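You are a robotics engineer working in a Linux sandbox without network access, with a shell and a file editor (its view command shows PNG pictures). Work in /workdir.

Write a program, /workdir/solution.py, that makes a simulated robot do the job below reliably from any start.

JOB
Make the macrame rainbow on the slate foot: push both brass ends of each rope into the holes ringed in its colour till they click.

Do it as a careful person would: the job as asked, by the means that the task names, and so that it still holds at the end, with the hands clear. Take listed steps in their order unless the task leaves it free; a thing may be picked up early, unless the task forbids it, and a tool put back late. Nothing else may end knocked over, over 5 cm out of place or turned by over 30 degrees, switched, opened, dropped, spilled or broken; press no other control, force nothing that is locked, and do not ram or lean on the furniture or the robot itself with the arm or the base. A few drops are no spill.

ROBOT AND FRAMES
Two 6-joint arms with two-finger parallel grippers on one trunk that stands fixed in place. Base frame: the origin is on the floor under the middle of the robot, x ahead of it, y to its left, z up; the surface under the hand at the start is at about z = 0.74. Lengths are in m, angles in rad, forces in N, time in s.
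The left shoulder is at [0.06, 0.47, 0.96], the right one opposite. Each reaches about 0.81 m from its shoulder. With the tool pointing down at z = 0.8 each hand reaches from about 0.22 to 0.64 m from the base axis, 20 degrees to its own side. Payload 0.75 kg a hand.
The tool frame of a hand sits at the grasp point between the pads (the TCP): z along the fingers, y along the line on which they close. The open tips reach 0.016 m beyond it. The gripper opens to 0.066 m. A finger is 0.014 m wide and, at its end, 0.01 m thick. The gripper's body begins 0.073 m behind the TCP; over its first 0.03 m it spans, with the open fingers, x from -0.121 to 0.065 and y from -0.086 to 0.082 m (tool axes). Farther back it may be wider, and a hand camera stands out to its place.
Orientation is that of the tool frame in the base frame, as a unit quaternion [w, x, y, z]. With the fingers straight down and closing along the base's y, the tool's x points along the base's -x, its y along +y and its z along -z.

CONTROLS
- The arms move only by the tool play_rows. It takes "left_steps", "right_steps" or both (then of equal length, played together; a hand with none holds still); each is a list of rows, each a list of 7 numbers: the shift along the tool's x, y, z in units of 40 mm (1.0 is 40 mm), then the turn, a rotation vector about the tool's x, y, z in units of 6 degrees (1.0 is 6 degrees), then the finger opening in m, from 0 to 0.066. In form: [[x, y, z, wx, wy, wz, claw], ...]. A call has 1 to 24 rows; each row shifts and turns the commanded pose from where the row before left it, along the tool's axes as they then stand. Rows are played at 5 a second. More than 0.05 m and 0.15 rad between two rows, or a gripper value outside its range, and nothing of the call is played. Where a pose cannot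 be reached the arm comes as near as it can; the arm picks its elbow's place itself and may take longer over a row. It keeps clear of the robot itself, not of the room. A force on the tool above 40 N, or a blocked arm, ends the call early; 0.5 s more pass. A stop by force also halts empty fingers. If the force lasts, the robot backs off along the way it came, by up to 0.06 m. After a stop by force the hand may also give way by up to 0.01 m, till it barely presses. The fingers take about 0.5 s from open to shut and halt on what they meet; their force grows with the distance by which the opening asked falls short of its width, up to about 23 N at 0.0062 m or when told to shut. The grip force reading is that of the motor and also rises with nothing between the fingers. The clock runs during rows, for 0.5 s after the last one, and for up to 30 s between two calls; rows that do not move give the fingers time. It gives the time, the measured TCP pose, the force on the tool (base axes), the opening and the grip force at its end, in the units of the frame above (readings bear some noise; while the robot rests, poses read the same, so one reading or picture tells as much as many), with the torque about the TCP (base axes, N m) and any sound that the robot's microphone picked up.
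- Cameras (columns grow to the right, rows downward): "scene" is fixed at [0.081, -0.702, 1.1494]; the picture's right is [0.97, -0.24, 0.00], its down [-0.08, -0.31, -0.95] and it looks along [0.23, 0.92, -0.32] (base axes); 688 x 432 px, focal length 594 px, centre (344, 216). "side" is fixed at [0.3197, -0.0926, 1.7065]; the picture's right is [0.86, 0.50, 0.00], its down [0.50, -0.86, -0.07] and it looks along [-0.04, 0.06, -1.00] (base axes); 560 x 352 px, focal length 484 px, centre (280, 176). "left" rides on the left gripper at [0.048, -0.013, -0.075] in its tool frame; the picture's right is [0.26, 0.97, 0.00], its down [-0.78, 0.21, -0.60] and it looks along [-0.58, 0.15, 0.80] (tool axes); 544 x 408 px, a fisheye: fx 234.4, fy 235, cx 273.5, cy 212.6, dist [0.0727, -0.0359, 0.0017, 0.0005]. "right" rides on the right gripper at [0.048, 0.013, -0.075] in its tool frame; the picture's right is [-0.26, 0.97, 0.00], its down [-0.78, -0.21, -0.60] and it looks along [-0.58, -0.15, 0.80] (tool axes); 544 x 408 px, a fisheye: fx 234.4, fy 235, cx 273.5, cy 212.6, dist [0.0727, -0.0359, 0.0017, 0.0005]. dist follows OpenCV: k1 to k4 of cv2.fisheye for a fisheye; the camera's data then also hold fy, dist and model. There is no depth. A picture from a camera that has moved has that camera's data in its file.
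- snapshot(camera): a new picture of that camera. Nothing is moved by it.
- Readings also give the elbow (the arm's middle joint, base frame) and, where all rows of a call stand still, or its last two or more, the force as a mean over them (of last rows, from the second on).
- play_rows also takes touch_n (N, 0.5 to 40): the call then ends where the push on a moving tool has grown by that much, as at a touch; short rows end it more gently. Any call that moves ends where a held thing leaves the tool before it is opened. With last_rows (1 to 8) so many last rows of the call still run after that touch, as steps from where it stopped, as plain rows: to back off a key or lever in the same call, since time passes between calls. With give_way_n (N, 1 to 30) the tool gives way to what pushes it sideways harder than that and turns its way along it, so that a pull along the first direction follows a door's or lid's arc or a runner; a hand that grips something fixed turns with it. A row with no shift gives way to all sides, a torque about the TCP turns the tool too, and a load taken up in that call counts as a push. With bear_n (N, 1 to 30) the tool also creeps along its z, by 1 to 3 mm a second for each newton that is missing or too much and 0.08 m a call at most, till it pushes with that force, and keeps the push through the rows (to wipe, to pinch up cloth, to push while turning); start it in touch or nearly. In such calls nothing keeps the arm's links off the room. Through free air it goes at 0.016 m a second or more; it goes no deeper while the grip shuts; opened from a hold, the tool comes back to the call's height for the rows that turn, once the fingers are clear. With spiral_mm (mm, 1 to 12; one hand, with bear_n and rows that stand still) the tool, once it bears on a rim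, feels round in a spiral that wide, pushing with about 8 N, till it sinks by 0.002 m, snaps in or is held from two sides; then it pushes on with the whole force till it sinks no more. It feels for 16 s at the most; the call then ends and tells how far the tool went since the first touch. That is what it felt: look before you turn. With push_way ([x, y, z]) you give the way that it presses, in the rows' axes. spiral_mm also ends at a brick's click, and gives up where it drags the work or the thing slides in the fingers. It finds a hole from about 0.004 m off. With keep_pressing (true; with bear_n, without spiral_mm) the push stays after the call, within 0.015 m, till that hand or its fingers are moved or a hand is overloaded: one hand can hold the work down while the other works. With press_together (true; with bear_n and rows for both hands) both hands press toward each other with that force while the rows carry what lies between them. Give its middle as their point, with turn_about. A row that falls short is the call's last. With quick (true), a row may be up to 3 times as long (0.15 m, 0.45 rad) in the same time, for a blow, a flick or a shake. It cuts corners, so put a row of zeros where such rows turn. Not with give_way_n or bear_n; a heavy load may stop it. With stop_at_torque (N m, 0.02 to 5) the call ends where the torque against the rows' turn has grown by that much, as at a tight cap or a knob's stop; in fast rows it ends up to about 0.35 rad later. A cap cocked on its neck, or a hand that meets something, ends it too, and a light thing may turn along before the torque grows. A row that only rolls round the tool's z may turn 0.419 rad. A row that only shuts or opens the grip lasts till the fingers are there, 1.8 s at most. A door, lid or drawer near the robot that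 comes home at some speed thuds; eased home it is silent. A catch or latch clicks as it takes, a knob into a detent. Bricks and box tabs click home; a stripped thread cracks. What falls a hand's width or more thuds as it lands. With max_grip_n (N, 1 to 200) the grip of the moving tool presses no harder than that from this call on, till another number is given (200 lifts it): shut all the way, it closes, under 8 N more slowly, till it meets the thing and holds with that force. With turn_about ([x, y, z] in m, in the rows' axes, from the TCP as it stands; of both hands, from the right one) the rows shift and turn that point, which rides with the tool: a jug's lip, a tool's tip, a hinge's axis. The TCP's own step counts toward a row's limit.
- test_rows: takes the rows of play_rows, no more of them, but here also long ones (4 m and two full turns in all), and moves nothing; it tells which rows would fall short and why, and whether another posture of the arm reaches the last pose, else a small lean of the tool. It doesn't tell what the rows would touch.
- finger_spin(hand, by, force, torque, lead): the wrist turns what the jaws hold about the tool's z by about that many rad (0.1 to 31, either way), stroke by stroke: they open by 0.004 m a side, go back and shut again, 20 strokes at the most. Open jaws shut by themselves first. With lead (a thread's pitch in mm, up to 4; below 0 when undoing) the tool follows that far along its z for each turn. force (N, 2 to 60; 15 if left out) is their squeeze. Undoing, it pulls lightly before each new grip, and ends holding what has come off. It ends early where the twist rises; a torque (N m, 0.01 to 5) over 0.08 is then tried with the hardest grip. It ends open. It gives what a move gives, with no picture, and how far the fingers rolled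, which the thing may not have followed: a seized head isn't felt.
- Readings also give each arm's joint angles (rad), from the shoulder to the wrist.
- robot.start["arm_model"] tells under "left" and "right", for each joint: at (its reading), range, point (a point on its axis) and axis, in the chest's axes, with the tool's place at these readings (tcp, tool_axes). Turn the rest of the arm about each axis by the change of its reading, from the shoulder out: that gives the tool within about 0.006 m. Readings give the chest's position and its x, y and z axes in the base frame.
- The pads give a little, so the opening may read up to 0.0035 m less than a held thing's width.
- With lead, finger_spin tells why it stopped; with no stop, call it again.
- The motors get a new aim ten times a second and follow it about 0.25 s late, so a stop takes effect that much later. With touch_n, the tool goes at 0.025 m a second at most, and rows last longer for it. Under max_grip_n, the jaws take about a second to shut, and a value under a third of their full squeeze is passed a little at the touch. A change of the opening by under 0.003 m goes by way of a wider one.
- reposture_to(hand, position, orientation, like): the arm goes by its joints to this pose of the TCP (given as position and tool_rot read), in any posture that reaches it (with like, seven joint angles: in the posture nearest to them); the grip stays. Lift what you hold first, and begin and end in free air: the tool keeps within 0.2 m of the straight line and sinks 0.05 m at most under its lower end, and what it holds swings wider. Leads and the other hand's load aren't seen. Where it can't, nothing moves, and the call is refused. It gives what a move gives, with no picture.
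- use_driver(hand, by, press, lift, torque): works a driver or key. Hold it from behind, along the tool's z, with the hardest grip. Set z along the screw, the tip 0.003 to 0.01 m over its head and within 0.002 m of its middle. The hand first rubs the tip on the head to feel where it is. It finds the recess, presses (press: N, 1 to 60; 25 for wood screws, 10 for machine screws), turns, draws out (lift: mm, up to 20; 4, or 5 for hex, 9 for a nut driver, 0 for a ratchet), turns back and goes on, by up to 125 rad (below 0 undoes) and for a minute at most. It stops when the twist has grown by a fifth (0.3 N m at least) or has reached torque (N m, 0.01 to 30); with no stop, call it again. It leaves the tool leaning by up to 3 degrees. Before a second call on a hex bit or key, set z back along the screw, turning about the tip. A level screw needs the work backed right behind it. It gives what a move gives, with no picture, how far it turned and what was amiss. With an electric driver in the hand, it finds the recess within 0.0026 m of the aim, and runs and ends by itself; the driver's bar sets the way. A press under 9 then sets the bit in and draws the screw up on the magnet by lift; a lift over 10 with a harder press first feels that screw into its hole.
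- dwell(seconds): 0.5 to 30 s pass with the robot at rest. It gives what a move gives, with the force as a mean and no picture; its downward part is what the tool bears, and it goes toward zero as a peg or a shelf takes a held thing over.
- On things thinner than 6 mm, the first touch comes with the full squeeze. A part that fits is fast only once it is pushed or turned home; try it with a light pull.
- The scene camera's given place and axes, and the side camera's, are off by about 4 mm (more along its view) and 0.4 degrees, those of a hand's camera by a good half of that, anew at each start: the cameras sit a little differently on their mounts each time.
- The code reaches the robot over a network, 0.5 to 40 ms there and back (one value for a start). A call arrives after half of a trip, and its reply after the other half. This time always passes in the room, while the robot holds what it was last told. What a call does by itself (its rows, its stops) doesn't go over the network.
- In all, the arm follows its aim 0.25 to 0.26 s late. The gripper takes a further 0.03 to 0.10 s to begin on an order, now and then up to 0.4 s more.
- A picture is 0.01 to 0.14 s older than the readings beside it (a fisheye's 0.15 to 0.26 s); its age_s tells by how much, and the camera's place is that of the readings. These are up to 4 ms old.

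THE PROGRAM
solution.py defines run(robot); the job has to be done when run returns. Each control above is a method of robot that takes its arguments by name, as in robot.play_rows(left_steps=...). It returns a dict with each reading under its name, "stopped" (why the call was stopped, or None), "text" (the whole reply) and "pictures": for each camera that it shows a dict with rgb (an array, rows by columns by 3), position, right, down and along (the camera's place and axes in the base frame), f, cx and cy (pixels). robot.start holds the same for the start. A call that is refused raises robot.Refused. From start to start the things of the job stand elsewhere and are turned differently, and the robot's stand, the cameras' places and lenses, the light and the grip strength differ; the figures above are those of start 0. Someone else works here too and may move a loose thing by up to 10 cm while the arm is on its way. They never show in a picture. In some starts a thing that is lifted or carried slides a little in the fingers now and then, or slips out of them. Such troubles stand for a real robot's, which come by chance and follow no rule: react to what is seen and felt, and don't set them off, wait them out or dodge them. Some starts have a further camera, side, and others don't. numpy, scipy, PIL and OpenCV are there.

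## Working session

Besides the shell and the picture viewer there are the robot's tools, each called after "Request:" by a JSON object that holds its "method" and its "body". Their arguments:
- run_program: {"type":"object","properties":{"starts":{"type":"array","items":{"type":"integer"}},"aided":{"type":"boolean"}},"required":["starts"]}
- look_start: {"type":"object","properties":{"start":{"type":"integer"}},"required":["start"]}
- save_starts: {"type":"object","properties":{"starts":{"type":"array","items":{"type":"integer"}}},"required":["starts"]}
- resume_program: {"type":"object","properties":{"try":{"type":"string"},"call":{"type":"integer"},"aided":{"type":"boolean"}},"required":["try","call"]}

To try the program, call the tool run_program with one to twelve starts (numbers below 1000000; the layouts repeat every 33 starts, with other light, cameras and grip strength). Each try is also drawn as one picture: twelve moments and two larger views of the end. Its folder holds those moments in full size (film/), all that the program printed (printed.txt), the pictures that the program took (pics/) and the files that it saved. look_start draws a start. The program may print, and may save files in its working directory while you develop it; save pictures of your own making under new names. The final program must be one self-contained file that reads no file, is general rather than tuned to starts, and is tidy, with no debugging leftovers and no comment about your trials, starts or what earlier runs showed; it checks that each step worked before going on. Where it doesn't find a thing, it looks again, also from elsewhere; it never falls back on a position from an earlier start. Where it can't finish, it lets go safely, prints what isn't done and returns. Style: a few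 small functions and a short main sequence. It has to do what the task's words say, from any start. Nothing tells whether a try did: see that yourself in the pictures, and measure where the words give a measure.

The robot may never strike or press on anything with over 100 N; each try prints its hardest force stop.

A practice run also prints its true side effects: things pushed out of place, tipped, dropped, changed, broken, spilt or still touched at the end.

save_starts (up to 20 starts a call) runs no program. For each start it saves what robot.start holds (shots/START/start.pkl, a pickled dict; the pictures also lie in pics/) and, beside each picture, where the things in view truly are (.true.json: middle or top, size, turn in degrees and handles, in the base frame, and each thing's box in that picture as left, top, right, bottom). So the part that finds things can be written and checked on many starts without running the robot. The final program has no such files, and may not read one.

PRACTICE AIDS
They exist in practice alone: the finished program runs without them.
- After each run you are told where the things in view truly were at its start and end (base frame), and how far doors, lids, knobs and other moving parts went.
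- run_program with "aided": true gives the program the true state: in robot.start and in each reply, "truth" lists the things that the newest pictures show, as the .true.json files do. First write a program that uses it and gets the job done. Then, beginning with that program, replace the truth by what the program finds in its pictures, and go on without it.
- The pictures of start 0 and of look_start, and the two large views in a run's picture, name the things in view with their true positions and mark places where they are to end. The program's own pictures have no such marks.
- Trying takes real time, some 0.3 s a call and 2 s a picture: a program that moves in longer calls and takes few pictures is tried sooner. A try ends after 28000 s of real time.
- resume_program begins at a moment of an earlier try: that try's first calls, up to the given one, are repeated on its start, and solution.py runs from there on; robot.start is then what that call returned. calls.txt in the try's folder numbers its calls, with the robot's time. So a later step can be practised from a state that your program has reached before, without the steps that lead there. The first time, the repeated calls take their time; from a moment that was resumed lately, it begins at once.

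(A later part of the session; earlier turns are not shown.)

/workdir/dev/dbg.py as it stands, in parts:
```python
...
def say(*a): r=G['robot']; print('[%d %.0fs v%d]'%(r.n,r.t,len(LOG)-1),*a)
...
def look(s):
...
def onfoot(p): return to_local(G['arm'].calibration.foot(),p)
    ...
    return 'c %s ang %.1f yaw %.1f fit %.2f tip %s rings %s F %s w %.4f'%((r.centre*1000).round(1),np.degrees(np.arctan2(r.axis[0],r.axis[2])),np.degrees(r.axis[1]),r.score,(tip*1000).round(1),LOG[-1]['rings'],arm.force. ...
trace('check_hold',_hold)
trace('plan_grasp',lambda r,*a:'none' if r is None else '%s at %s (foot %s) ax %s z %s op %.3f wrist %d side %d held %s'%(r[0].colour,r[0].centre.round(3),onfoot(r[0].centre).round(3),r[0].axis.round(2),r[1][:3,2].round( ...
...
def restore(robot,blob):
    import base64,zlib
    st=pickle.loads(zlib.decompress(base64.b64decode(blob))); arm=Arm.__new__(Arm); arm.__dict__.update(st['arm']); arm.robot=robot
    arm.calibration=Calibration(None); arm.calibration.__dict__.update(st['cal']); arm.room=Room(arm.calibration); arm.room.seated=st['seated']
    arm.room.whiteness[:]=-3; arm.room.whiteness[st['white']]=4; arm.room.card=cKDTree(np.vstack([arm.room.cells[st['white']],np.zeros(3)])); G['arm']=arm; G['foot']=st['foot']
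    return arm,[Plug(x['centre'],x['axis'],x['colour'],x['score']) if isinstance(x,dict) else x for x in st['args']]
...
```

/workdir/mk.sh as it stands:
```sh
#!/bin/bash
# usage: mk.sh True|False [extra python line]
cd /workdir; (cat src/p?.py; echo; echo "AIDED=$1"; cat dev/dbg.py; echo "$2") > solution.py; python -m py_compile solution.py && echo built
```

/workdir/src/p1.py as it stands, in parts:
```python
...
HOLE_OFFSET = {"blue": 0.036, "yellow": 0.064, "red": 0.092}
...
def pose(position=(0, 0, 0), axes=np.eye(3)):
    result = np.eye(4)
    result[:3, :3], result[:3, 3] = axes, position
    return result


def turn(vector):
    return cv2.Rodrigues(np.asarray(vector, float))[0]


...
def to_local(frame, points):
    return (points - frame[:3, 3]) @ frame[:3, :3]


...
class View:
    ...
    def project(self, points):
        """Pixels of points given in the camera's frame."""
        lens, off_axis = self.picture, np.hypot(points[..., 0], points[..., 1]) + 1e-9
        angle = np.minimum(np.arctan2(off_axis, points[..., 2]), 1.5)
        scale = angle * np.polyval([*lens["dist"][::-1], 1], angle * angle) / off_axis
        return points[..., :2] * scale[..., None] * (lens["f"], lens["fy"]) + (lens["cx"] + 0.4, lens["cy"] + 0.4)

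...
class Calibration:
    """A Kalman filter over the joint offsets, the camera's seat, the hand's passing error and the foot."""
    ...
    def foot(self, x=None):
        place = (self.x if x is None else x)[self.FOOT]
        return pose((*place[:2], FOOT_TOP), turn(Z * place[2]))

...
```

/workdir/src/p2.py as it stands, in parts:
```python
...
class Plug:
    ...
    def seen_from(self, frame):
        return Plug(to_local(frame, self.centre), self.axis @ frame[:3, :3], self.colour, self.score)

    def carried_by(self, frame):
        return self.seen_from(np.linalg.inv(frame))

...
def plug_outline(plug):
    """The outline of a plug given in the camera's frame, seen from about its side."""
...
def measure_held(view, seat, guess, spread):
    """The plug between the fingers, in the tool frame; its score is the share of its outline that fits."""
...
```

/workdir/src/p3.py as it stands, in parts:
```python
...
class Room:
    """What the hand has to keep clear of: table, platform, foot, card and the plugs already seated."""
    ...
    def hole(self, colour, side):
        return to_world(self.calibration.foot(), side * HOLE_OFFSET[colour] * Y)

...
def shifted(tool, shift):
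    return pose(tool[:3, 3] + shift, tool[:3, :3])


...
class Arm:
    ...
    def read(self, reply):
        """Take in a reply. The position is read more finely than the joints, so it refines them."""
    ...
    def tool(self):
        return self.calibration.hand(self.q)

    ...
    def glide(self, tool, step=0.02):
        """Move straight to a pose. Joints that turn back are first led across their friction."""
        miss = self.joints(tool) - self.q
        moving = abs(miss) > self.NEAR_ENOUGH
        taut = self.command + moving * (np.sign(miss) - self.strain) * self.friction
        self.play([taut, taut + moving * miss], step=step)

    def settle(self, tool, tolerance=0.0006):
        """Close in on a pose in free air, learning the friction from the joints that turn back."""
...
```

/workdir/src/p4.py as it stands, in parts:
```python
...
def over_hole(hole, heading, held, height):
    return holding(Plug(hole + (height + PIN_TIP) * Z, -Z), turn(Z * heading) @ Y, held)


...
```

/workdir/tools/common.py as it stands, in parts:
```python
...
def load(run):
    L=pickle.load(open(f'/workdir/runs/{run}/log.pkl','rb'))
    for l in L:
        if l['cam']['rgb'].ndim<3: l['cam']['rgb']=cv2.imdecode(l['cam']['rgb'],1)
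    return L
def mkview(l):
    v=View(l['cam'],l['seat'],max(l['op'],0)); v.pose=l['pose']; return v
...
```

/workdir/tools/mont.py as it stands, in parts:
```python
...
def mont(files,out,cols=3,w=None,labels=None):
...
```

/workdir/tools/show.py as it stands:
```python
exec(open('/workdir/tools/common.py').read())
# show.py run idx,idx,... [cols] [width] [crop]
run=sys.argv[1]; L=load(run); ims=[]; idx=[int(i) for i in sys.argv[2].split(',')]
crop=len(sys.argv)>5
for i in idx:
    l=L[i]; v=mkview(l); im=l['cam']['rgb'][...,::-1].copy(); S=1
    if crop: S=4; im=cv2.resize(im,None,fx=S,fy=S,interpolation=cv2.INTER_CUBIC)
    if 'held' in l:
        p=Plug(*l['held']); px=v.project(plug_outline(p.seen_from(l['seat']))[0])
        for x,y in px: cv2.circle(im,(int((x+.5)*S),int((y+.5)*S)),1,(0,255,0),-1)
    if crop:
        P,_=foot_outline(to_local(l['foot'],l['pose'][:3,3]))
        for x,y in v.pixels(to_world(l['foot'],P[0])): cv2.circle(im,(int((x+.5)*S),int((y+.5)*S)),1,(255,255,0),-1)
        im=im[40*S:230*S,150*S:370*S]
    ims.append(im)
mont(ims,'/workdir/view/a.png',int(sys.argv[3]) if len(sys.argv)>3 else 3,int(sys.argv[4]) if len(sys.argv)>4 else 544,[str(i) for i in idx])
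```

```bash
cd /workdir; grep -v "true \|glide\|settle\|refine" runs/022_start2/printed.txt | sed -n '20,200p' | sed -e 's/check_hold //; s/rings.*//; s/yaw [-0-9.]* //' | cut -c1-150 | head -70; python tools/show.py 022_start2 14,15,16,17,22,23,24,25,53,57,60,66 4 450
```

```text
[91 117s v18] carry heading -0 (12.0s)
[91 117s v18] == push_home [-1]
[96 123s v19] c [ 6.2  0.  14.5] ang 60.8 fit 0.61 tip [ -0.2 -91.5   2.9] 
   [101 135.6 play_rows] {'heard': 'snap'}
[102 136s v19] push_home OK (31.4s)
[106 143s v19] == pick_up ['yellow']
[115 153s v21] plan_grasp yellow at [0.37  0.024 0.748] (foot [-0.146  0.088 -0.024]) ax [0.08 1.   0.05] z [ 0.05  0.51 -0.86] op 0.030 wrist 1 side 
[126 168s v22] pick_up held [-1.4  2.8 11.5] w 0.0143 (28.1s)
[126 168s v22] == carry [1]
[128 171s v23] c [ 1.8 -0.  12.1] ang 63.9 fit 0.59 tip [-152.9  116.1    8.9] 
[134 177s v24] c [ 1.6  0.  13.1] ang 64.2 fit 0.61 tip [-90.   60.5 187.7] 
[138 183s v26] c [ 1.4 -0.  13.8] ang 64.3 fit 0.57 tip [-2.2 67.   9.8] 
[138 183s v26] carry heading 0 (28.8s)
[138 183s v26] == push_home [1]
[146 193s v27] c [ 1.5 -0.1 13.9] ang 64.7 fit 0.53 tip [ 0.1 64.   3.3] 
   [151 205.4 play_rows] {'heard': 'snap'}
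[152 206s v27] push_home OK (53.9s)
[156 212s v27] == pick_up ['yellow']
[168 226s v30] plan_grasp yellow at [ 0.461 -0.057  0.767] (foot [-0.047  0.017 -0.005]) ax [-0.29  0.1  -0.95] z [ 0.7  -0.05 -0.71] op 0.030 wrist -
[176 241s v31] pick_up held [ 4.  -3.  12.6] w 0.0144 (40.5s)
[176 241s v31] == carry [-1]
[182 245s v32] c [ 3.5  0.1 12.5] ang 62.3 fit 0.57 tip [  0.5 -60.   19.3] 
[182 245s v32] carry heading -4 (13.7s)
[182 245s v32] == push_home [-1]
[190 256s v33] c [ 3.6  0.  12.7] ang 62.3 fit 0.59 tip [  0.  -63.8   2.4] 
   [195 268.4 play_rows] {'heard': 'snap'}
[196 269s v33] push_home OK (56.8s)
[200 276s v33] == pick_up ['blue']
[214 290s v36] plan_grasp blue at [ 0.375 -0.1    0.751] (foot [-0.128 -0.036 -0.021]) ax [ 0.17  0.96 -0.2 ] z [ 0.22  0.25 -0.94] op 0.030 wrist 1 s
[225 309s v37] pick_up held [ 1.   0.2 11.5] w 0.0144 (37.6s)
[225 309s v37] == carry [-1]
[227 311s v38] c [ 3.5  0.  13.4] ang 67.8 fit 0.59 tip [-124.2   -8.2   10.8] 
[232 316s v39] c [ 3.5 -0.1 13.6] ang 67.4 fit 0.65 tip [-94.  -34.  179.7] 
[236 322s v41] c [ 3.5 -0.2 13.8] ang 65.2 fit 0.67 tip [ -0.4 -35.9  12.2] 
[236 322s v41] carry heading -8 (26.8s)
[236 322s v41] == push_home [-1]
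[242 330s v42] c [ 3.7 -0.2 13.7] ang 65.8 fit 0.53 tip [ -0.4 -35.    2.5] 
[249 339s v43] c [ 3.6 -0.2 13.8] ang 66.0 fit 0.53 tip [ -0.2 -36.5   2.9] 
[259 357s v44] c [ 2.9 -0.1 14. ] ang 68.2 fit 0.55 tip [  4.7 -33.2   7.4] 
[263 362s v45] c [ 3.  -0.1 14.1] ang 68.8 fit 0.55 tip [  1.5 -36.4   2.7] 
[273 379s v46] c [ 2.9 -0.1 13.5] ang 68.0 fit 0.65 tip [  5.6 -31.3   7.5] 
[281 390s v47] c [ 2.9 -0.1 13.7] ang 68.6 fit 0.53 tip [ -3.2 -36.3   2.4] 
[288 399s v48] c [ 2.6 -0.1 13.7] ang 69.6 fit 0.67 tip [ -2.2 -35.7   2.9] 
   [293 411.4 play_rows] {'heard': 'snap'}
[294 412s v48] push_home OK (192.6s)
[298 419s v48] == pick_up ['blue']
[313 436s v51] plan_grasp blue at [ 0.515 -0.08   0.801] (foot [ 0.008 -0.001  0.029]) ax [ 0.15 -0.15 -0.98] z [ 0.94 -0.12 -0.32] op 0.030 wrist -1 
[322 451s v52] pick_up held [ 7.4 -1.1 10.5] w 0.0148 (45.7s)
[322 451s v52] == carry [1]
[328 455s v53] c [ 8.3  0.4 11. ] ang 61.3 fit 0.63 tip [ 1.2 36.9 15.6] 
[328 455s v53] carry heading 24 (13.4s)
[328 455s v53] == push_home [1]
[331 458s v54] c [ 8.   0.3 11.2] ang 60.7 fit 0.55 tip [ 0.4 36.4  3.1] 
[341 475s v55] c [ 7.6  0.2 11.8] ang 60.1 fit 0.59 tip [ 2.6 36.9  7.1] 
[345 480s v56] c [ 7.5  0.2 11.9] ang 59.9 fit 0.57 tip [ 2.3 37.5  3.4] 
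[353 490s v57] c [ 7.4  0.2 12. ] ang 59.9 fit 0.59 tip [ 2.1 34.6  1.6] 
[357 495s v58] c [ 7.3  0.1 12.1] ang 59.7 fit 0.59 tip [ 2.3 36.6  2.8] 
[367 514s v59] c [ 6.9  0.1 11.6] ang 61.2 fit 0.59 tip [ 3.4 37.1  9.6] 
[375 524s v60] c [ 7.   0.1 11.5] ang 61.8 fit 0.55 tip [-3.1 35.3  2. ] 
[382 534s v61] c [ 6.9  0.1 11.5] ang 61.9 fit 0.53 tip [-2.1 35.4  2.9] 
[390 545s v62] c [ 7.1  0.1 11.4] ang 63.0 fit 0.61 tip [-0.3 35.2  7. ] 
[398 555s v63] c [ 7.   0.1 11.5] ang 63.0 fit 0.59 tip [ 4.4 37.8  4.1] 
[402 560s v64] c [ 6.8  0.  11.7] ang 62.7 fit 0.55 tip [ 4.5 37.9  2.6] 
[410 570s v65] c [ 6.8  0.  11.9] ang 62.6 fit 0.49 tip [ 2.8 37.6  2.3] 
[415 576s v66] c [ 6.7 -0.  12. ] ang 62.6 fit 0.51 tip [ 3.5 37.6  2.8] 
[423 587s v67] c [ 6.7  0.  12.1] ang 63.3 fit 0.57 tip [ 4.6 37.4  6.7] 
[426 590s v68] c [ 6.6  0.1 12. ] ang 63.6 fit 0.57 tip [-3.9 34.3  3.7] 
[434 602s v69] c [ 6.7  0.1 11.9] ang 65.1 fit 0.59 tip [-3.5 36.4  6.9] 
Traceback (most recent call last):
  File "solution.py", line 1094, in run
```

View /workdir/view/a.png

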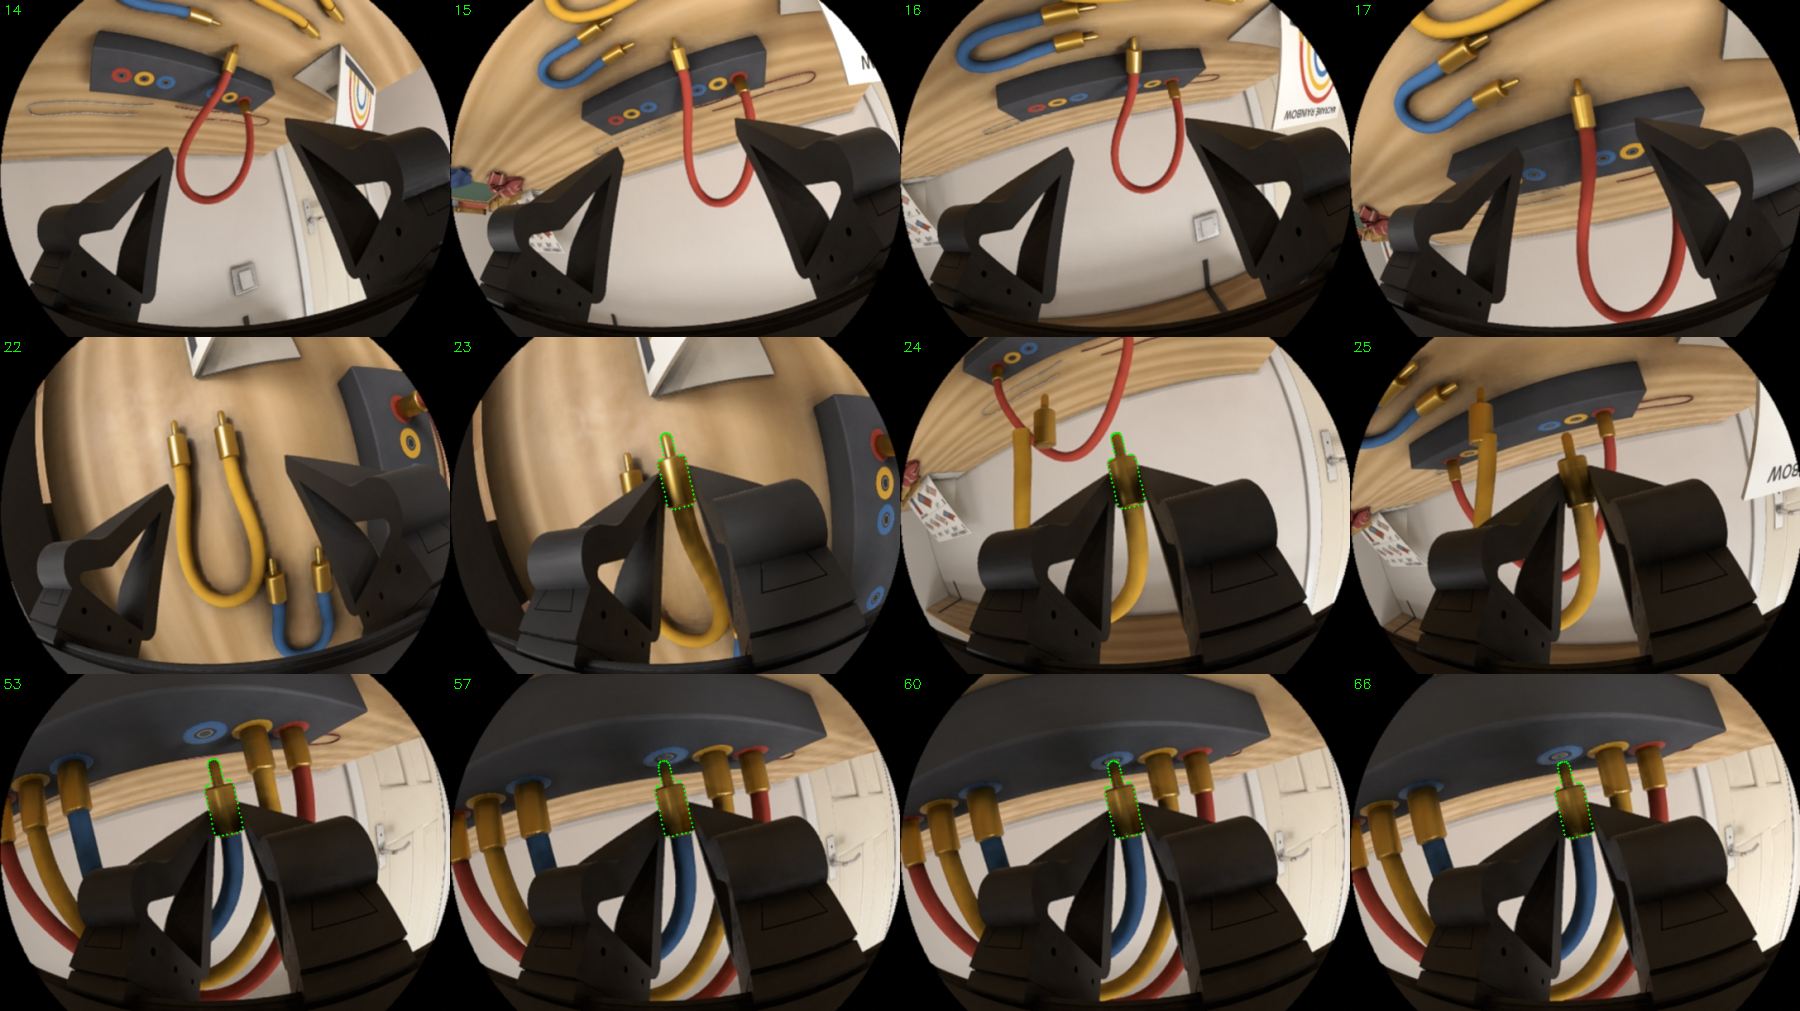

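```bash
cd /workdir; cat > tools/herr.py <<'E'
exec(open('/workdir/tools/common.py').read())
def true_in_foot(l,ft):
    Ft=pose(np.array(ft['centre'])+[0,0,0.016],turn(Z*np.radians((ft['yaw']+180)%180-90)))
    return [(t['name'].split()[0],to_local(Ft,np.array(t['centre'])),t['tilt']) for t in l['truth'] if 'brass' in t['name']]
if __name__=='__main__':
  for run in sys.argv[1:]:
    L=load(run); ft=None; last=None
    for i,l in enumerate(L):
        for t in l['truth'] or []:
            if 'slate' in t['name']: ft=t
        if 'held' in l and l['fn'][-2] in('push_home','g') and l['truth']:
            p=Plug(*l['held']).carried_by(l['tool']).seen_from(l['foot']); c=p.centre+0.007*p.axis
            T=min(true_in_foot(l,ft),key=lambda t:np.linalg.norm(t[1]-c))
            if c[2]<0.03: print(i,T[0],'est',(c*1000).round(1),'err',((c-T[1])*1000).round(1),'tilt',T[2],'held',(l['held'][0]*1000).round(1))
E
python tools/herr.py 022_start2 | awk 'NR<=14 || NR%3==0'; python tools/show.py 022_start2 13,43,54,58 2 640 1
```

```text
8 red est [-220.7   77.1    7.1] err [ 0.6 -0.2  1.1] tilt 89 held [ 1.1  0.2 13.9]
11 red est [ 2.1 90.3 27.9] err [ 3.5  0.9 -0.1] tilt 4 held [ 0.4  0.1 16.3]
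12 red est [ 0.4 89.5 21.4] err [ 3.6  1.3 -0.6] tilt 4 held [ 0.3  0.  16.3]
13 red est [ 0.2 92.3 23. ] err [2.7 1.  0. ] tilt 4 held [ 0.3  0.  16.3]
19 red est [ -0.1 -91.5  22.9] err [ 0.3  0.  -0.1] tilt 5 held [ 6.2  0.  14.5]
23 yellow est [-152.6   96.2    8.2] err [-0.7 -0.5  1.2] tilt 89 held [ 1.8 -0.  12.1]
26 yellow est [-2.1 67.  29.8] err [ 2.  -0.9 -0.2] tilt 3 held [ 1.4 -0.  13.8]
27 yellow est [ 0.3 64.1 23.3] err [ 2.  -0.1  0.3] tilt 3 held [ 1.5 -0.1 13.9]
33 yellow est [  0.1 -64.   22.4] err [ 0.4 -0.6 -0.6] tilt 3 held [ 3.6  0.  12.7]
38 blue est [-124.8  -28.1   12.4] err [-0.   0.   1.4] tilt 91 held [ 3.5  0.  13.4]
42 blue est [ -0.1 -35.1  22.5] err [ 0.2  0.1 -0.5] tilt 8 held [ 3.7 -0.2 13.7]
43 blue est [ -0.1 -36.4  22.9] err [ 0.1 -0.1 -0.1] tilt 7 held [ 3.6 -0.2 13.8]
44 blue est [  4.9 -34.2  27.4] err [ 0.4 -0.5 -0.6] tilt 6 held [ 2.9 -0.1 14. ]
45 blue est [  1.7 -36.5  22.7] err [ 0.9 -0.4 -0.3] tilt 4 held [ 3.  -0.1 14.1]
46 blue est [  4.7 -32.2  27.5] err [ 0.2  0.5 -0.5] tilt 4 held [ 2.9 -0.1 13.5]
54 blue est [ 0.3 36.3 23.1] err [-0.9 -0.1  0.1] tilt 9 held [ 8.   0.3 11.2]
57 blue est [ 2.2 34.8 21.6] err [-0.2  0.3 -0.4] tilt 7 held [ 7.4  0.2 12. ]
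60 blue est [-2.8 35.4 22. ] err [-0.1  0.4  0. ] tilt 7 held [ 7.   0.1 11.5]
63 blue est [ 4.4 37.8 24.1] err [-0.7  0.   0.1] tilt 5 held [ 7.   0.1 11.5]
66 blue est [ 3.6 37.5 22.8] err [ 0.5 -0.1 -0.2] tilt 5 held [ 6.7 -0.  12. ]
69 blue est [-3.2 36.6 26.9] err [-0.4 -0.3 -0.1] tilt 4 held [ 6.7  0.1 11.9]
```

View /workdir/view/a.png

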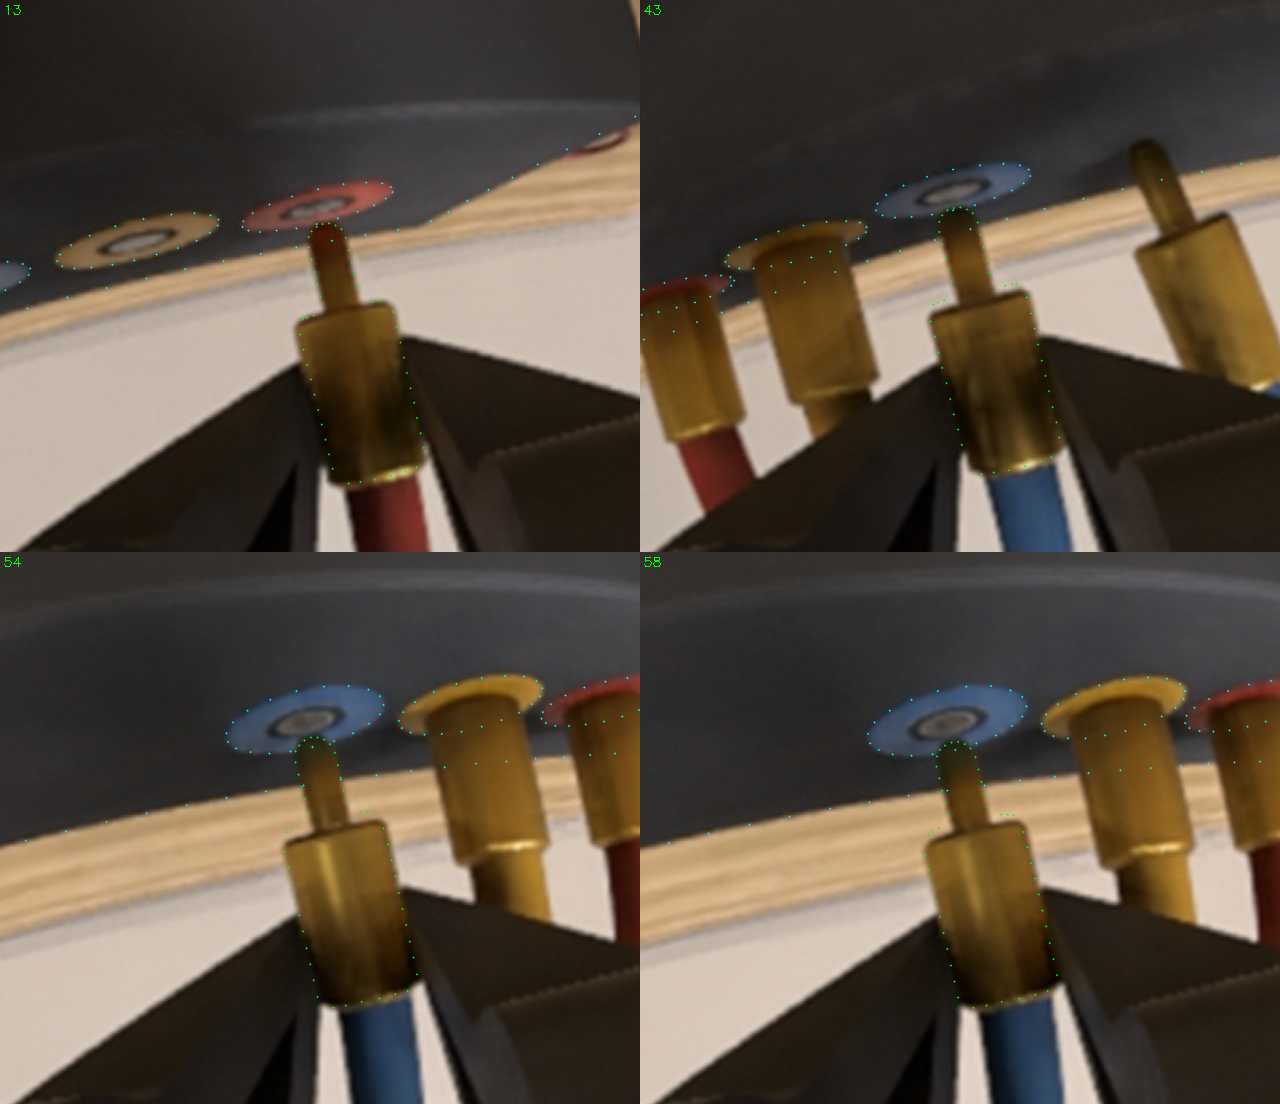

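```bash
cd /workdir; grep -A5 "check_hold" runs/022_start2/printed.txt | grep "glide" | awk '{k=$3; a[k]=a[k] " | " substr($0,index($0,"miss")+5,17)} END{for(k in a) print k,a[k]}' | sort -t v -k2 -n | tr -s ' ' | grep "^v\(13\|19\|27\|33\|43\|45\|48\|54\|58\|61\|66\|68\)\]"; cat > tools/t8.py <<'E'
exec(open('/workdir/tools/common.py').read())
ims=[]
for a in sys.argv[1:]:
    st=pickle.load(open('runs/'+a,'rb')); c=Calibration(None); c.__dict__.update(st['cal']); R=Room(c)
    P=to_local(c.foot(),R.cells[st['white']])
    im=np.zeros((400,500,3),np.uint8)
    for p in P[np.argsort(P[:,2])]: cv2.circle(im,(int(300-p[1]*700),int(150-p[0]*700)),2,(0,int(60+1500*(p[2]+.03)),0),-1)
    cv2.rectangle(im,(int(300-.13*700),int(150-.0375*700)),(int(300+.13*700),int(150+.0375*700)),(255,255,255)); ims.append(im)
mont(ims,'/workdir/view/a.png',3,500,sys.argv[1:])
E
python tools/t8.py 022_start2/state_{30,126,322}.pkl
```

```text
v13] | [0.6 0.8 3.9] [-0 | [1.3 0.3 0.7] [ 0 | [1.1 0.2 2.9] [ 0 | [1. 0.2 2.4] [-0
v19] | [-0. -1.1 -0.8] | [0.6 0.9 0.9] [-0 | [1. 0.1 1.9] [-0 | [0.9 0.3 1.7] [-0
v27] | [1.3 0.4 1.5] [-0 | [ 0.3 -0.2 1.1] | [0.5 0.2 2.8] [ 0 | [ 0.4 -0.1 1.1] 
v33] | [-2. 2.8 0.3] | [ 0.2 -0.1 0.3] | [0.7 0.2 2.4] [-0 | [0.8 0.1 0.9] [-0
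v43] | [ 0.6 -0.3 0.1] | [ 0.8 -0.1 1.6] | [ 2.1 -0.5 1.3] | [ 1. -0.7 1.6] | [2. 2.9 5.7] [-0
v45] | [ 0.9 0.1 -0.4] | [0.9 0.6 1.8] [-0 | [ 0.3 -0. 1.9] | [ 0.3 -0. 0.9] | [2.5 3.5 6.9] [-0
v48] | [-0.3 0.6 1.9] | [-0.1 0.7 2.9] | [ 2.9 -1. 2.1] | [ 2.8 -0.8 1.7] 
v54] | [ 0.4 -0.8 0.9] | [0.4 0.3 1.6] [-0 | [1.1 0.2 2.2] [ 0 | [1. 0.8 1.7] [-0 | [-1.8 -0.3 -1.5] 
v58] | [-1.2 -0.2 -1.8] | [0.7 0.1 1.2] [-0 | [1.5 0.3 4.1] [ 0 | [1.2 0.7 2.1] [ 0 | [-1.1 -0.6 -3.3] 
v61] | [ 0.3 -0.5 1. ] | [1.8 0.5 1.3] [ 0 | [2.1 0.6 3.8] [ 0 | [2.5 0.6 3.6] [-0 | [-1.3 0.3 -0.8] 
v66] | [-0.9 1. 0.7] | [0.9 1.3 2.6] [-0 | [1.4 1.3 5.4] [-0 | [1.4 1.1 5.3] [ 0 | [-1.4 -1.1 -2.4] 
v68] | [ 0.7 -0.3 0.1] | [0.8 0.8 2.8] [-0 | [1.8 1.7 5.7] [-0 | [1.6 2. 5.5] [-0 | [-0.5 0.2 -0. ] 
```

View /workdir/view/a.png

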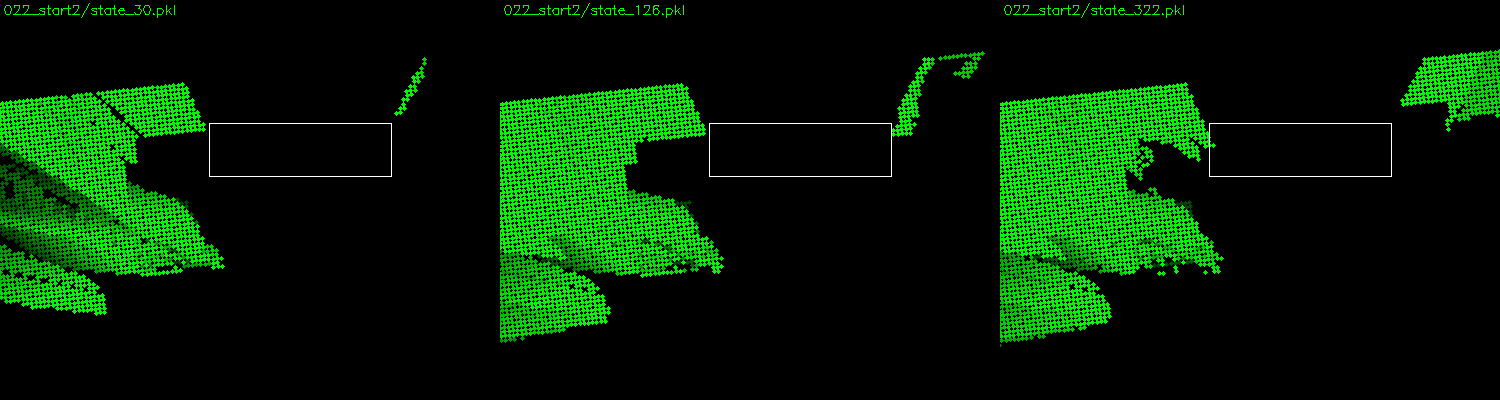

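```bash
cd /workdir; cat > tools/t9.py <<'E'
exec(open('/workdir/tools/common.py').read())
L=load('022_start2'); ims=[]
for i in (8,9,13,24,38,39,43,54):
    l=L[i]; v=mkview(l); p=Plug(*l['held']); q=measure_held(v,l['seat'],p,0.003)
    for _ in range(3): q=measure_held(v,l['seat'],q,0.003)
    ax=q.carried_by(l['tool']).axis
    tt=min([t for t in l['truth'] if 'brass' in t['name']],key=lambda t:np.linalg.norm(np.array(t['centre'])-q.carried_by(l['tool']).centre))['tilt']
    print(i,(q.centre*1000).round(1),'ang %.1f'%np.degrees(np.arctan2(q.axis[0],q.axis[2])),'sd',(np.sqrt(np.diag(q.cov))*[1e3,1e3,1e3,57,57]).round(1),'est tilt %.1f'%np.degrees(np.arccos(-ax[2])),'true',tt)
    S=6; im=cv2.resize(np.clip(255*(l['cam']['rgb'][...,::-1]/255.)**0.7,0,255).astype(np.uint8),None,fx=S,fy=S,interpolation=cv2.INTER_CUBIC)
    px=v.project(plug_outline(q.seen_from(l['seat']))[0])
    for (x,y),f in zip(px,q.fits): cv2.circle(im,(int((x+.5)*S),int((y+.5)*S)),2,(0,255,0) if f else (0,0,255),-1)
    c=px.mean(0).astype(int); ims.append(im[(c[1]-56)*S:(c[1]+54)*S,(c[0]-36)*S:(c[0]+36)*S])
mont(ims,'/workdir/view/a.png',4,None,['']*8)
E
python tools/t9.py
```

```text
8 [ 1.5 -0.  12.1] ang 65.7 sd [0.5 0.3 1.5 1.3 2.3] est tilt 91.7 true 89
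9 [ 0.4 -0.2 16.5] ang 67.9 sd [0.4 0.3 1.1 1.7 2.3] est tilt 7.6 true 3
13 [ 0.4 -0.3 16.3] ang 67.1 sd [0.4 0.3 1.1 1.6 2.3] est tilt 1.3 true 4
24 [ 1.2 -0.3 14.6] ang 65.7 sd [0.4 0.2 1.2 1.4 2.2] est tilt 4.6 true 1
38 [ 2.7 -0.1 15.4] ang 75.7 sd [0.3 0.2 0.8 1.8 2.2] est tilt 93.3 true 91
39 [ 3.   0.  14.1] ang 72.6 sd [0.3 0.2 0.9 1.7 2.2] est tilt 11.6 true 12
43 [ 2.9 -0.1 14.5] ang 71.7 sd [0.3 0.2 1.  1.6 2.3] est tilt 5.9 true 7
54 [ 7.7  0.3 11.8] ang 61.9 sd [0.6 0.3 1.5 1.6 2.9] est tilt 0.6 true 9
```

View /workdir/view/a.png

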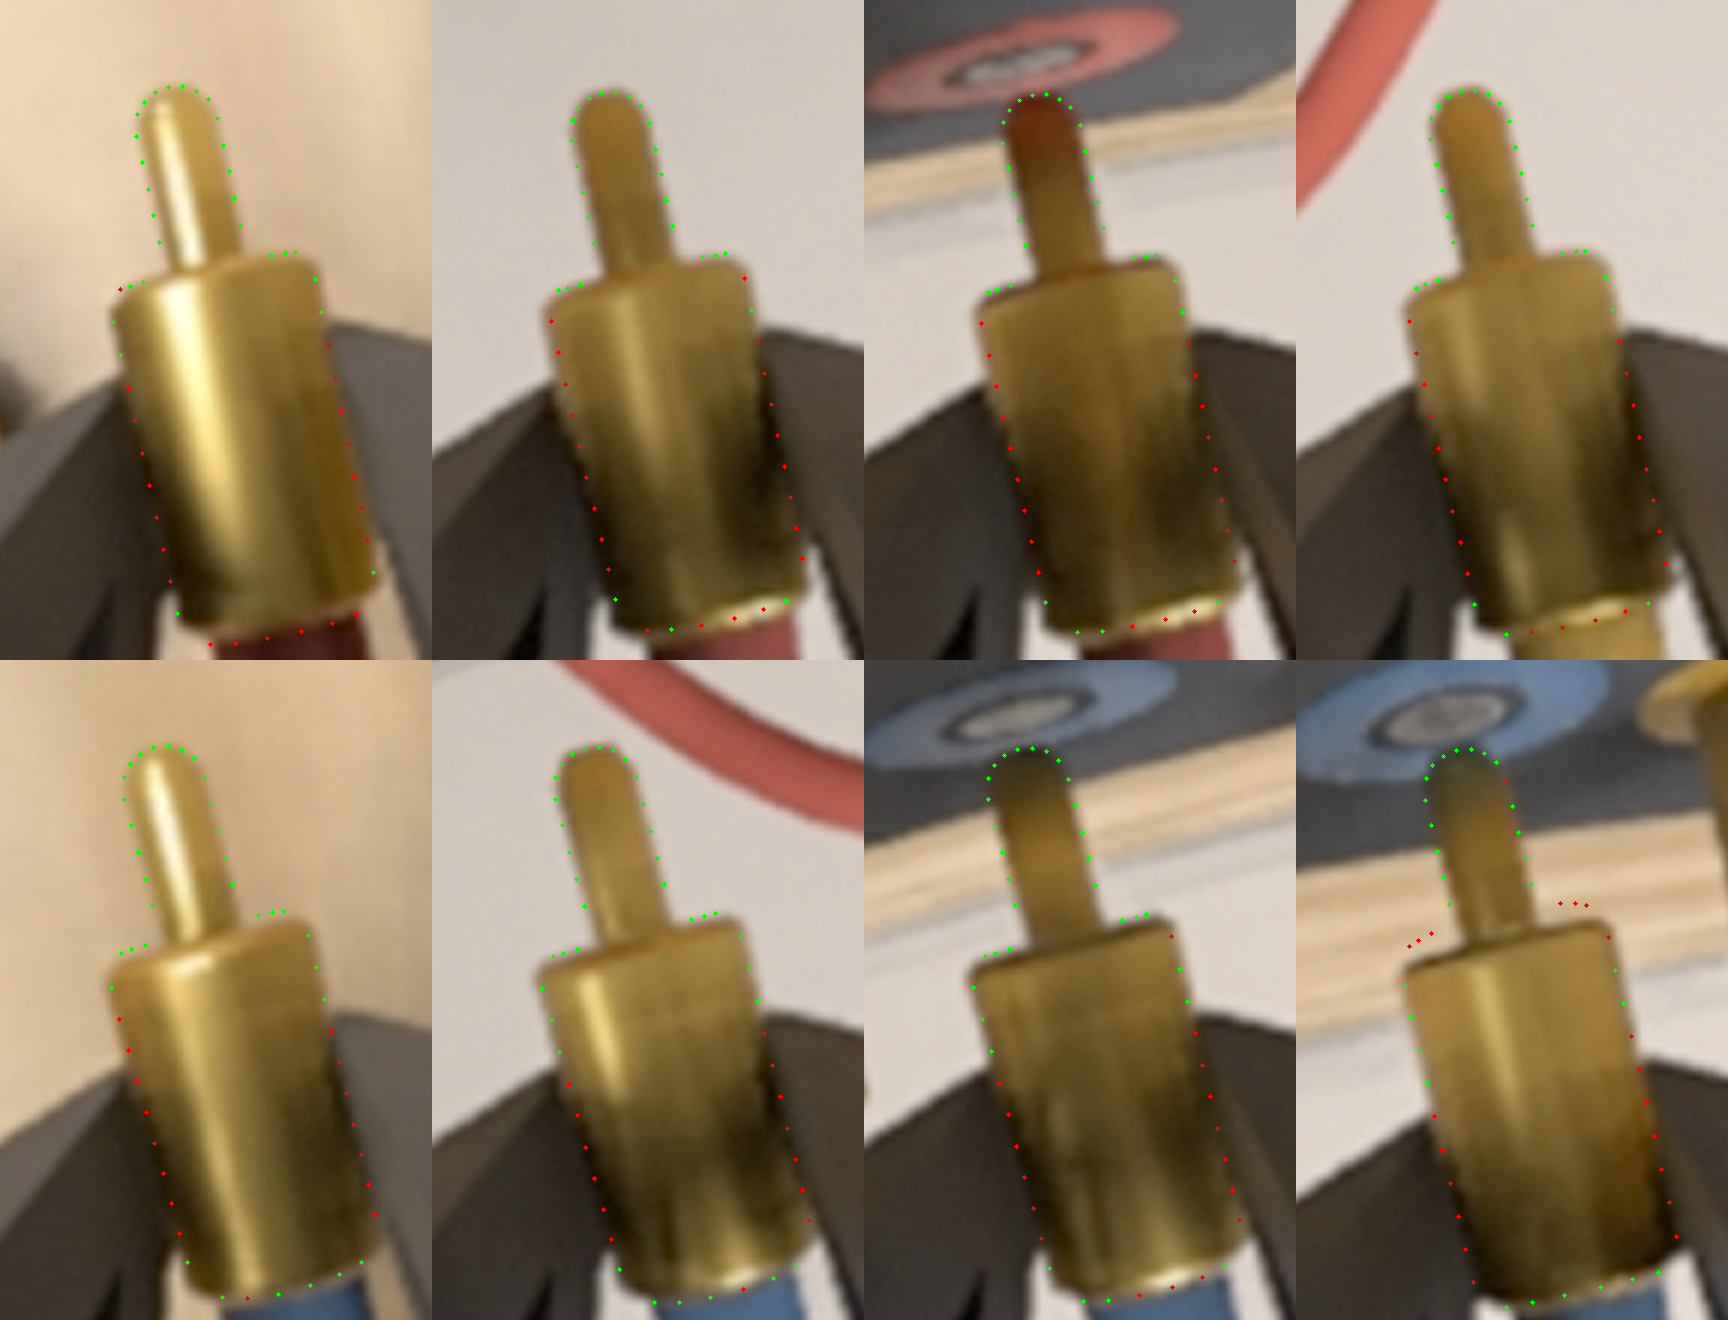

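```bash
cd /workdir; cat > rs.sh <<'E'
#!/bin/bash
# usage: rs.sh run call script   (build a resume program)
cd /workdir; B=$(python -c "import zlib,base64;print(base64.b64encode(zlib.compress(open('runs/$1/state_$2.pkl','rb').read(),9)).decode())")
./mk.sh ${4:-True} "BLOB='$B'
$(cat $3)"
E
chmod +x rs.sh; cat >> dev/dbg.py <<'E'
def tru(arm,colour,side,msg=''):
    v=arm.look(); ft=G['foot']; Ft=pose(np.array(ft['centre'])+[0,0,0.016],turn(Z*np.radians((ft['yaw']+180)%180-90)))
    T=[((to_local(Ft,np.array(t['centre']))-side*HOLE_OFFSET[colour]*Y)*1000,t['tilt']) for t in v.truth if t['name']==colour+' rope brass end']
    c,t=min(T,key=lambda t:np.linalg.norm(t[0])); say('TRUE',msg,c.round(1),'tilt',t,'foot',ft['centre'][:2],ft['yaw'],'F',arm.force.round(0),'tool',(onfoot(arm.tool[:3,3])*1000).round(1),'pitch %.1f'%np.degrees(np.arccos(-arm.tool[2,2])),arm.heard)
E
cat > dev/e8.py <<'E'
def _run(robot):
    arm,(held,side,heading)=restore(robot,BLOB); arm.heard=''
    goal=over_hole(arm.room.hole(held.colour,side),heading,held,0.003); arm.settle(goal); tru(arm,held.colour,side,'hover')
    for depth in (0.003, 0.006, 0.009, 0.009): arm.glide(shifted(goal, -depth * Z), 0.003)
    tru(arm,held.colour,side,'entered')
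    for b in (15,15,22):
        r=robot.play_rows(right_steps=[[0,0,0,0,0,0,0]]*24,bear_n=b,give_way_n=1,push_way=(-arm.tool[2,:3]).tolist()); arm.read(r); print(r['text'][:200].replace('\n',' '))
        tru(arm,held.colour,side,'pushed %d'%b)
E
./rs.sh 022_start2 328 dev/e8.py
```

```text
built
```

Request:
{"method": "resume_program", "body": {"try": "022_start2", "call": 328, "aided": true}}

```text
start 2: the program ran to its end; ended at 486 s after 17 calls; force stops 0; side effects: rb blue rope b is still touched; rb blue rope is still touched; rb yellow rope is still touched; rb red rope is still touched; picture: runs/023_start2/film.png
truly, at the start (base frame, m): blue rope middle [0.397, -0.155, 0.747]; blue rope brass end middle [0.382, -0.094, 0.748], turned -115.0 degrees; blue rope brass end middle [0.421, -0.096, 0.748], turned 177.0 degrees; yellow rope middle [0.346, -0.049, 0.747]; yellow rope brass end middle [0.338, 0.036, 0.748], turned -24.0 degrees; yellow rope brass end middle [0.377, 0.03, 0.748], turned 175.0 degrees; red rope middle [0.267, -0.077, 0.747]; red rope brass end middle [0.262, 0.028, 0.748], turned -3.0 degrees; red rope brass end middle [0.301, 0.025, 0.748], turned 174.0 degrees; rainbow picture card middle [0.425, 0.189, 0.803], turned -95.0 degrees; slate rainbow foot middle [0.512, -0.08, 0.756], turned -96.0 degrees; maroon cord middle [0.616, 0.048, 0.741]
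truly, at the end (base frame, m): blue rope middle [0.519, -0.076, 0.832]; blue rope brass end middle [0.509, -0.115, 0.778], turned -15.0 degrees; blue rope brass end middle [0.485, -0.052, 0.781], turned 5.0 degrees; yellow rope middle [0.526, -0.031, 0.819]; yellow rope brass end middle [0.445, -0.03, 0.761], turned 79.0 degrees; yellow rope brass end middle [0.519, -0.015, 0.778], turned -4.0 degrees; red rope middle [0.559, -0.033, 0.821]; red rope brass end middle [0.46, -0.017, 0.763], turned 72.0 degrees; red rope brass end middle [0.522, 0.012, 0.778], turned 22.0 degrees; slate rainbow foot middle [0.512, -0.079, 0.756], turned -96.0 degrees; maroon cord middle [0.616, 0.048, 0.741]; white cord middle [0.616, -0.238, 0.741]; rainbow picture card middle [0.425, 0.189, 0.803], turned -95.0 degrees
[5 462s v-1]      settle miss [0.1 0.  0.2] [-0.2 -0.3 -0.5] F [2. 1. 4.]
[6 462s v0] TRUE hover [-28.5 -13.9  26. ] tilt 36 foot [0.512, -0.079] -96.0 F [2. 1. 4.] tool [-5.  33.3 42.8] pitch 61.6 
[7 464s v0]      glide miss [ 0.1 -0.5  0.4] [ 0.   0.1 -0.3] F [-5. -8.  4.]
[8 466s v0]      glide miss [0.4 0.3 0.7] [ 0.   0.1 -0.1] F [-5. -7.  4.]
[9 468s v0]      glide miss [1.1 1.6 2.9] [-0.3 -0.6  0.2] F [-2. -4.  6.]
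[10 469s v0]      glide miss [ 0.7 -1.   1. ] [ 0.4 -0.1  0.5] F [3. 2. 4.]
[11 469s v1] TRUE entered [-28.4 -14.8  19. ] tilt 40 foot [0.512, -0.079] -96.0 F [3. 2. 4.] tool [-4.4 32.4 34.6] pitch 61.3 
time_s: 474.9 left_position: [0.3014, 0.4491, 1.0979] left_tool_rot: [-0.004, 0.002, 1.0, 0.0] left_ft_force: [0.1, 1.1, 0.0] left_mean force: [-0.01, 0.01, -0.09] left_ft_torque: [-0.02, 0.0, -0.01] 
[13 475s v2] TRUE pushed 15 [-29.4 -15.   10. ] tilt 52 foot [0.512, -0.079] -96.0 F [-4. -7. 16.] tool [-1.8 33.9 24. ] pitch 63.0 
time_s: 480.3 left_position: [0.3014, 0.4491, 1.0979] left_tool_rot: [-0.004, 0.002, 1.0, 0.0] left_ft_force: [-0.1, 0.8, -0.4] left_mean force: [-0.03, 0.1, 0.15] left_ft_torque: [-0.01, 0.01, -0.02]
[15 480s v3] TRUE pushed 15 [-29.5 -14.   10. ] tilt 52 foot [0.512, -0.079] -96.0 F [-4. -5. 17.] tool [-1.4 34.4 23.9] pitch 63.2 
time_s: 485.8 left_position: [0.3014, 0.4491, 1.0979] left_tool_rot: [-0.004, 0.002, 1.0, 0.0] left_ft_force: [0.3, -0.1, 0.3] left_mean force: [0.11, -0.06, -0.11] left_ft_torque: [0.0, 0.05, 0.02] l
[17 486s v4] TRUE pushed 22 [-29.7 -12.    9. ] tilt 55 foot [0.512, -0.079] -96.0 F [-4. -4. 25.] tool [-0.2 37.  23. ] pitch 65.2
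```

```bash
cd /workdir; grep "TRUE" runs/023_start2/printed.txt; python tools/show.py 023_start2 1,2,4 3 600 1
```

```text
[6 462s v0] TRUE hover [-28.5 -13.9  26. ] tilt 36 foot [0.512, -0.079] -96.0 F [2. 1. 4.] tool [-5.  33.3 42.8] pitch 61.6 
[11 469s v1] TRUE entered [-28.4 -14.8  19. ] tilt 40 foot [0.512, -0.079] -96.0 F [3. 2. 4.] tool [-4.4 32.4 34.6] pitch 61.3 
[13 475s v2] TRUE pushed 15 [-29.4 -15.   10. ] tilt 52 foot [0.512, -0.079] -96.0 F [-4. -7. 16.] tool [-1.8 33.9 24. ] pitch 63.0 
[15 480s v3] TRUE pushed 15 [-29.5 -14.   10. ] tilt 52 foot [0.512, -0.079] -96.0 F [-4. -5. 17.] tool [-1.4 34.4 23.9] pitch 63.2 
[17 486s v4] TRUE pushed 22 [-29.7 -12.    9. ] tilt 55 foot [0.512, -0.079] -96.0 F [-4. -4. 25.] tool [-0.2 37.  23. ] pitch 65.2 
```

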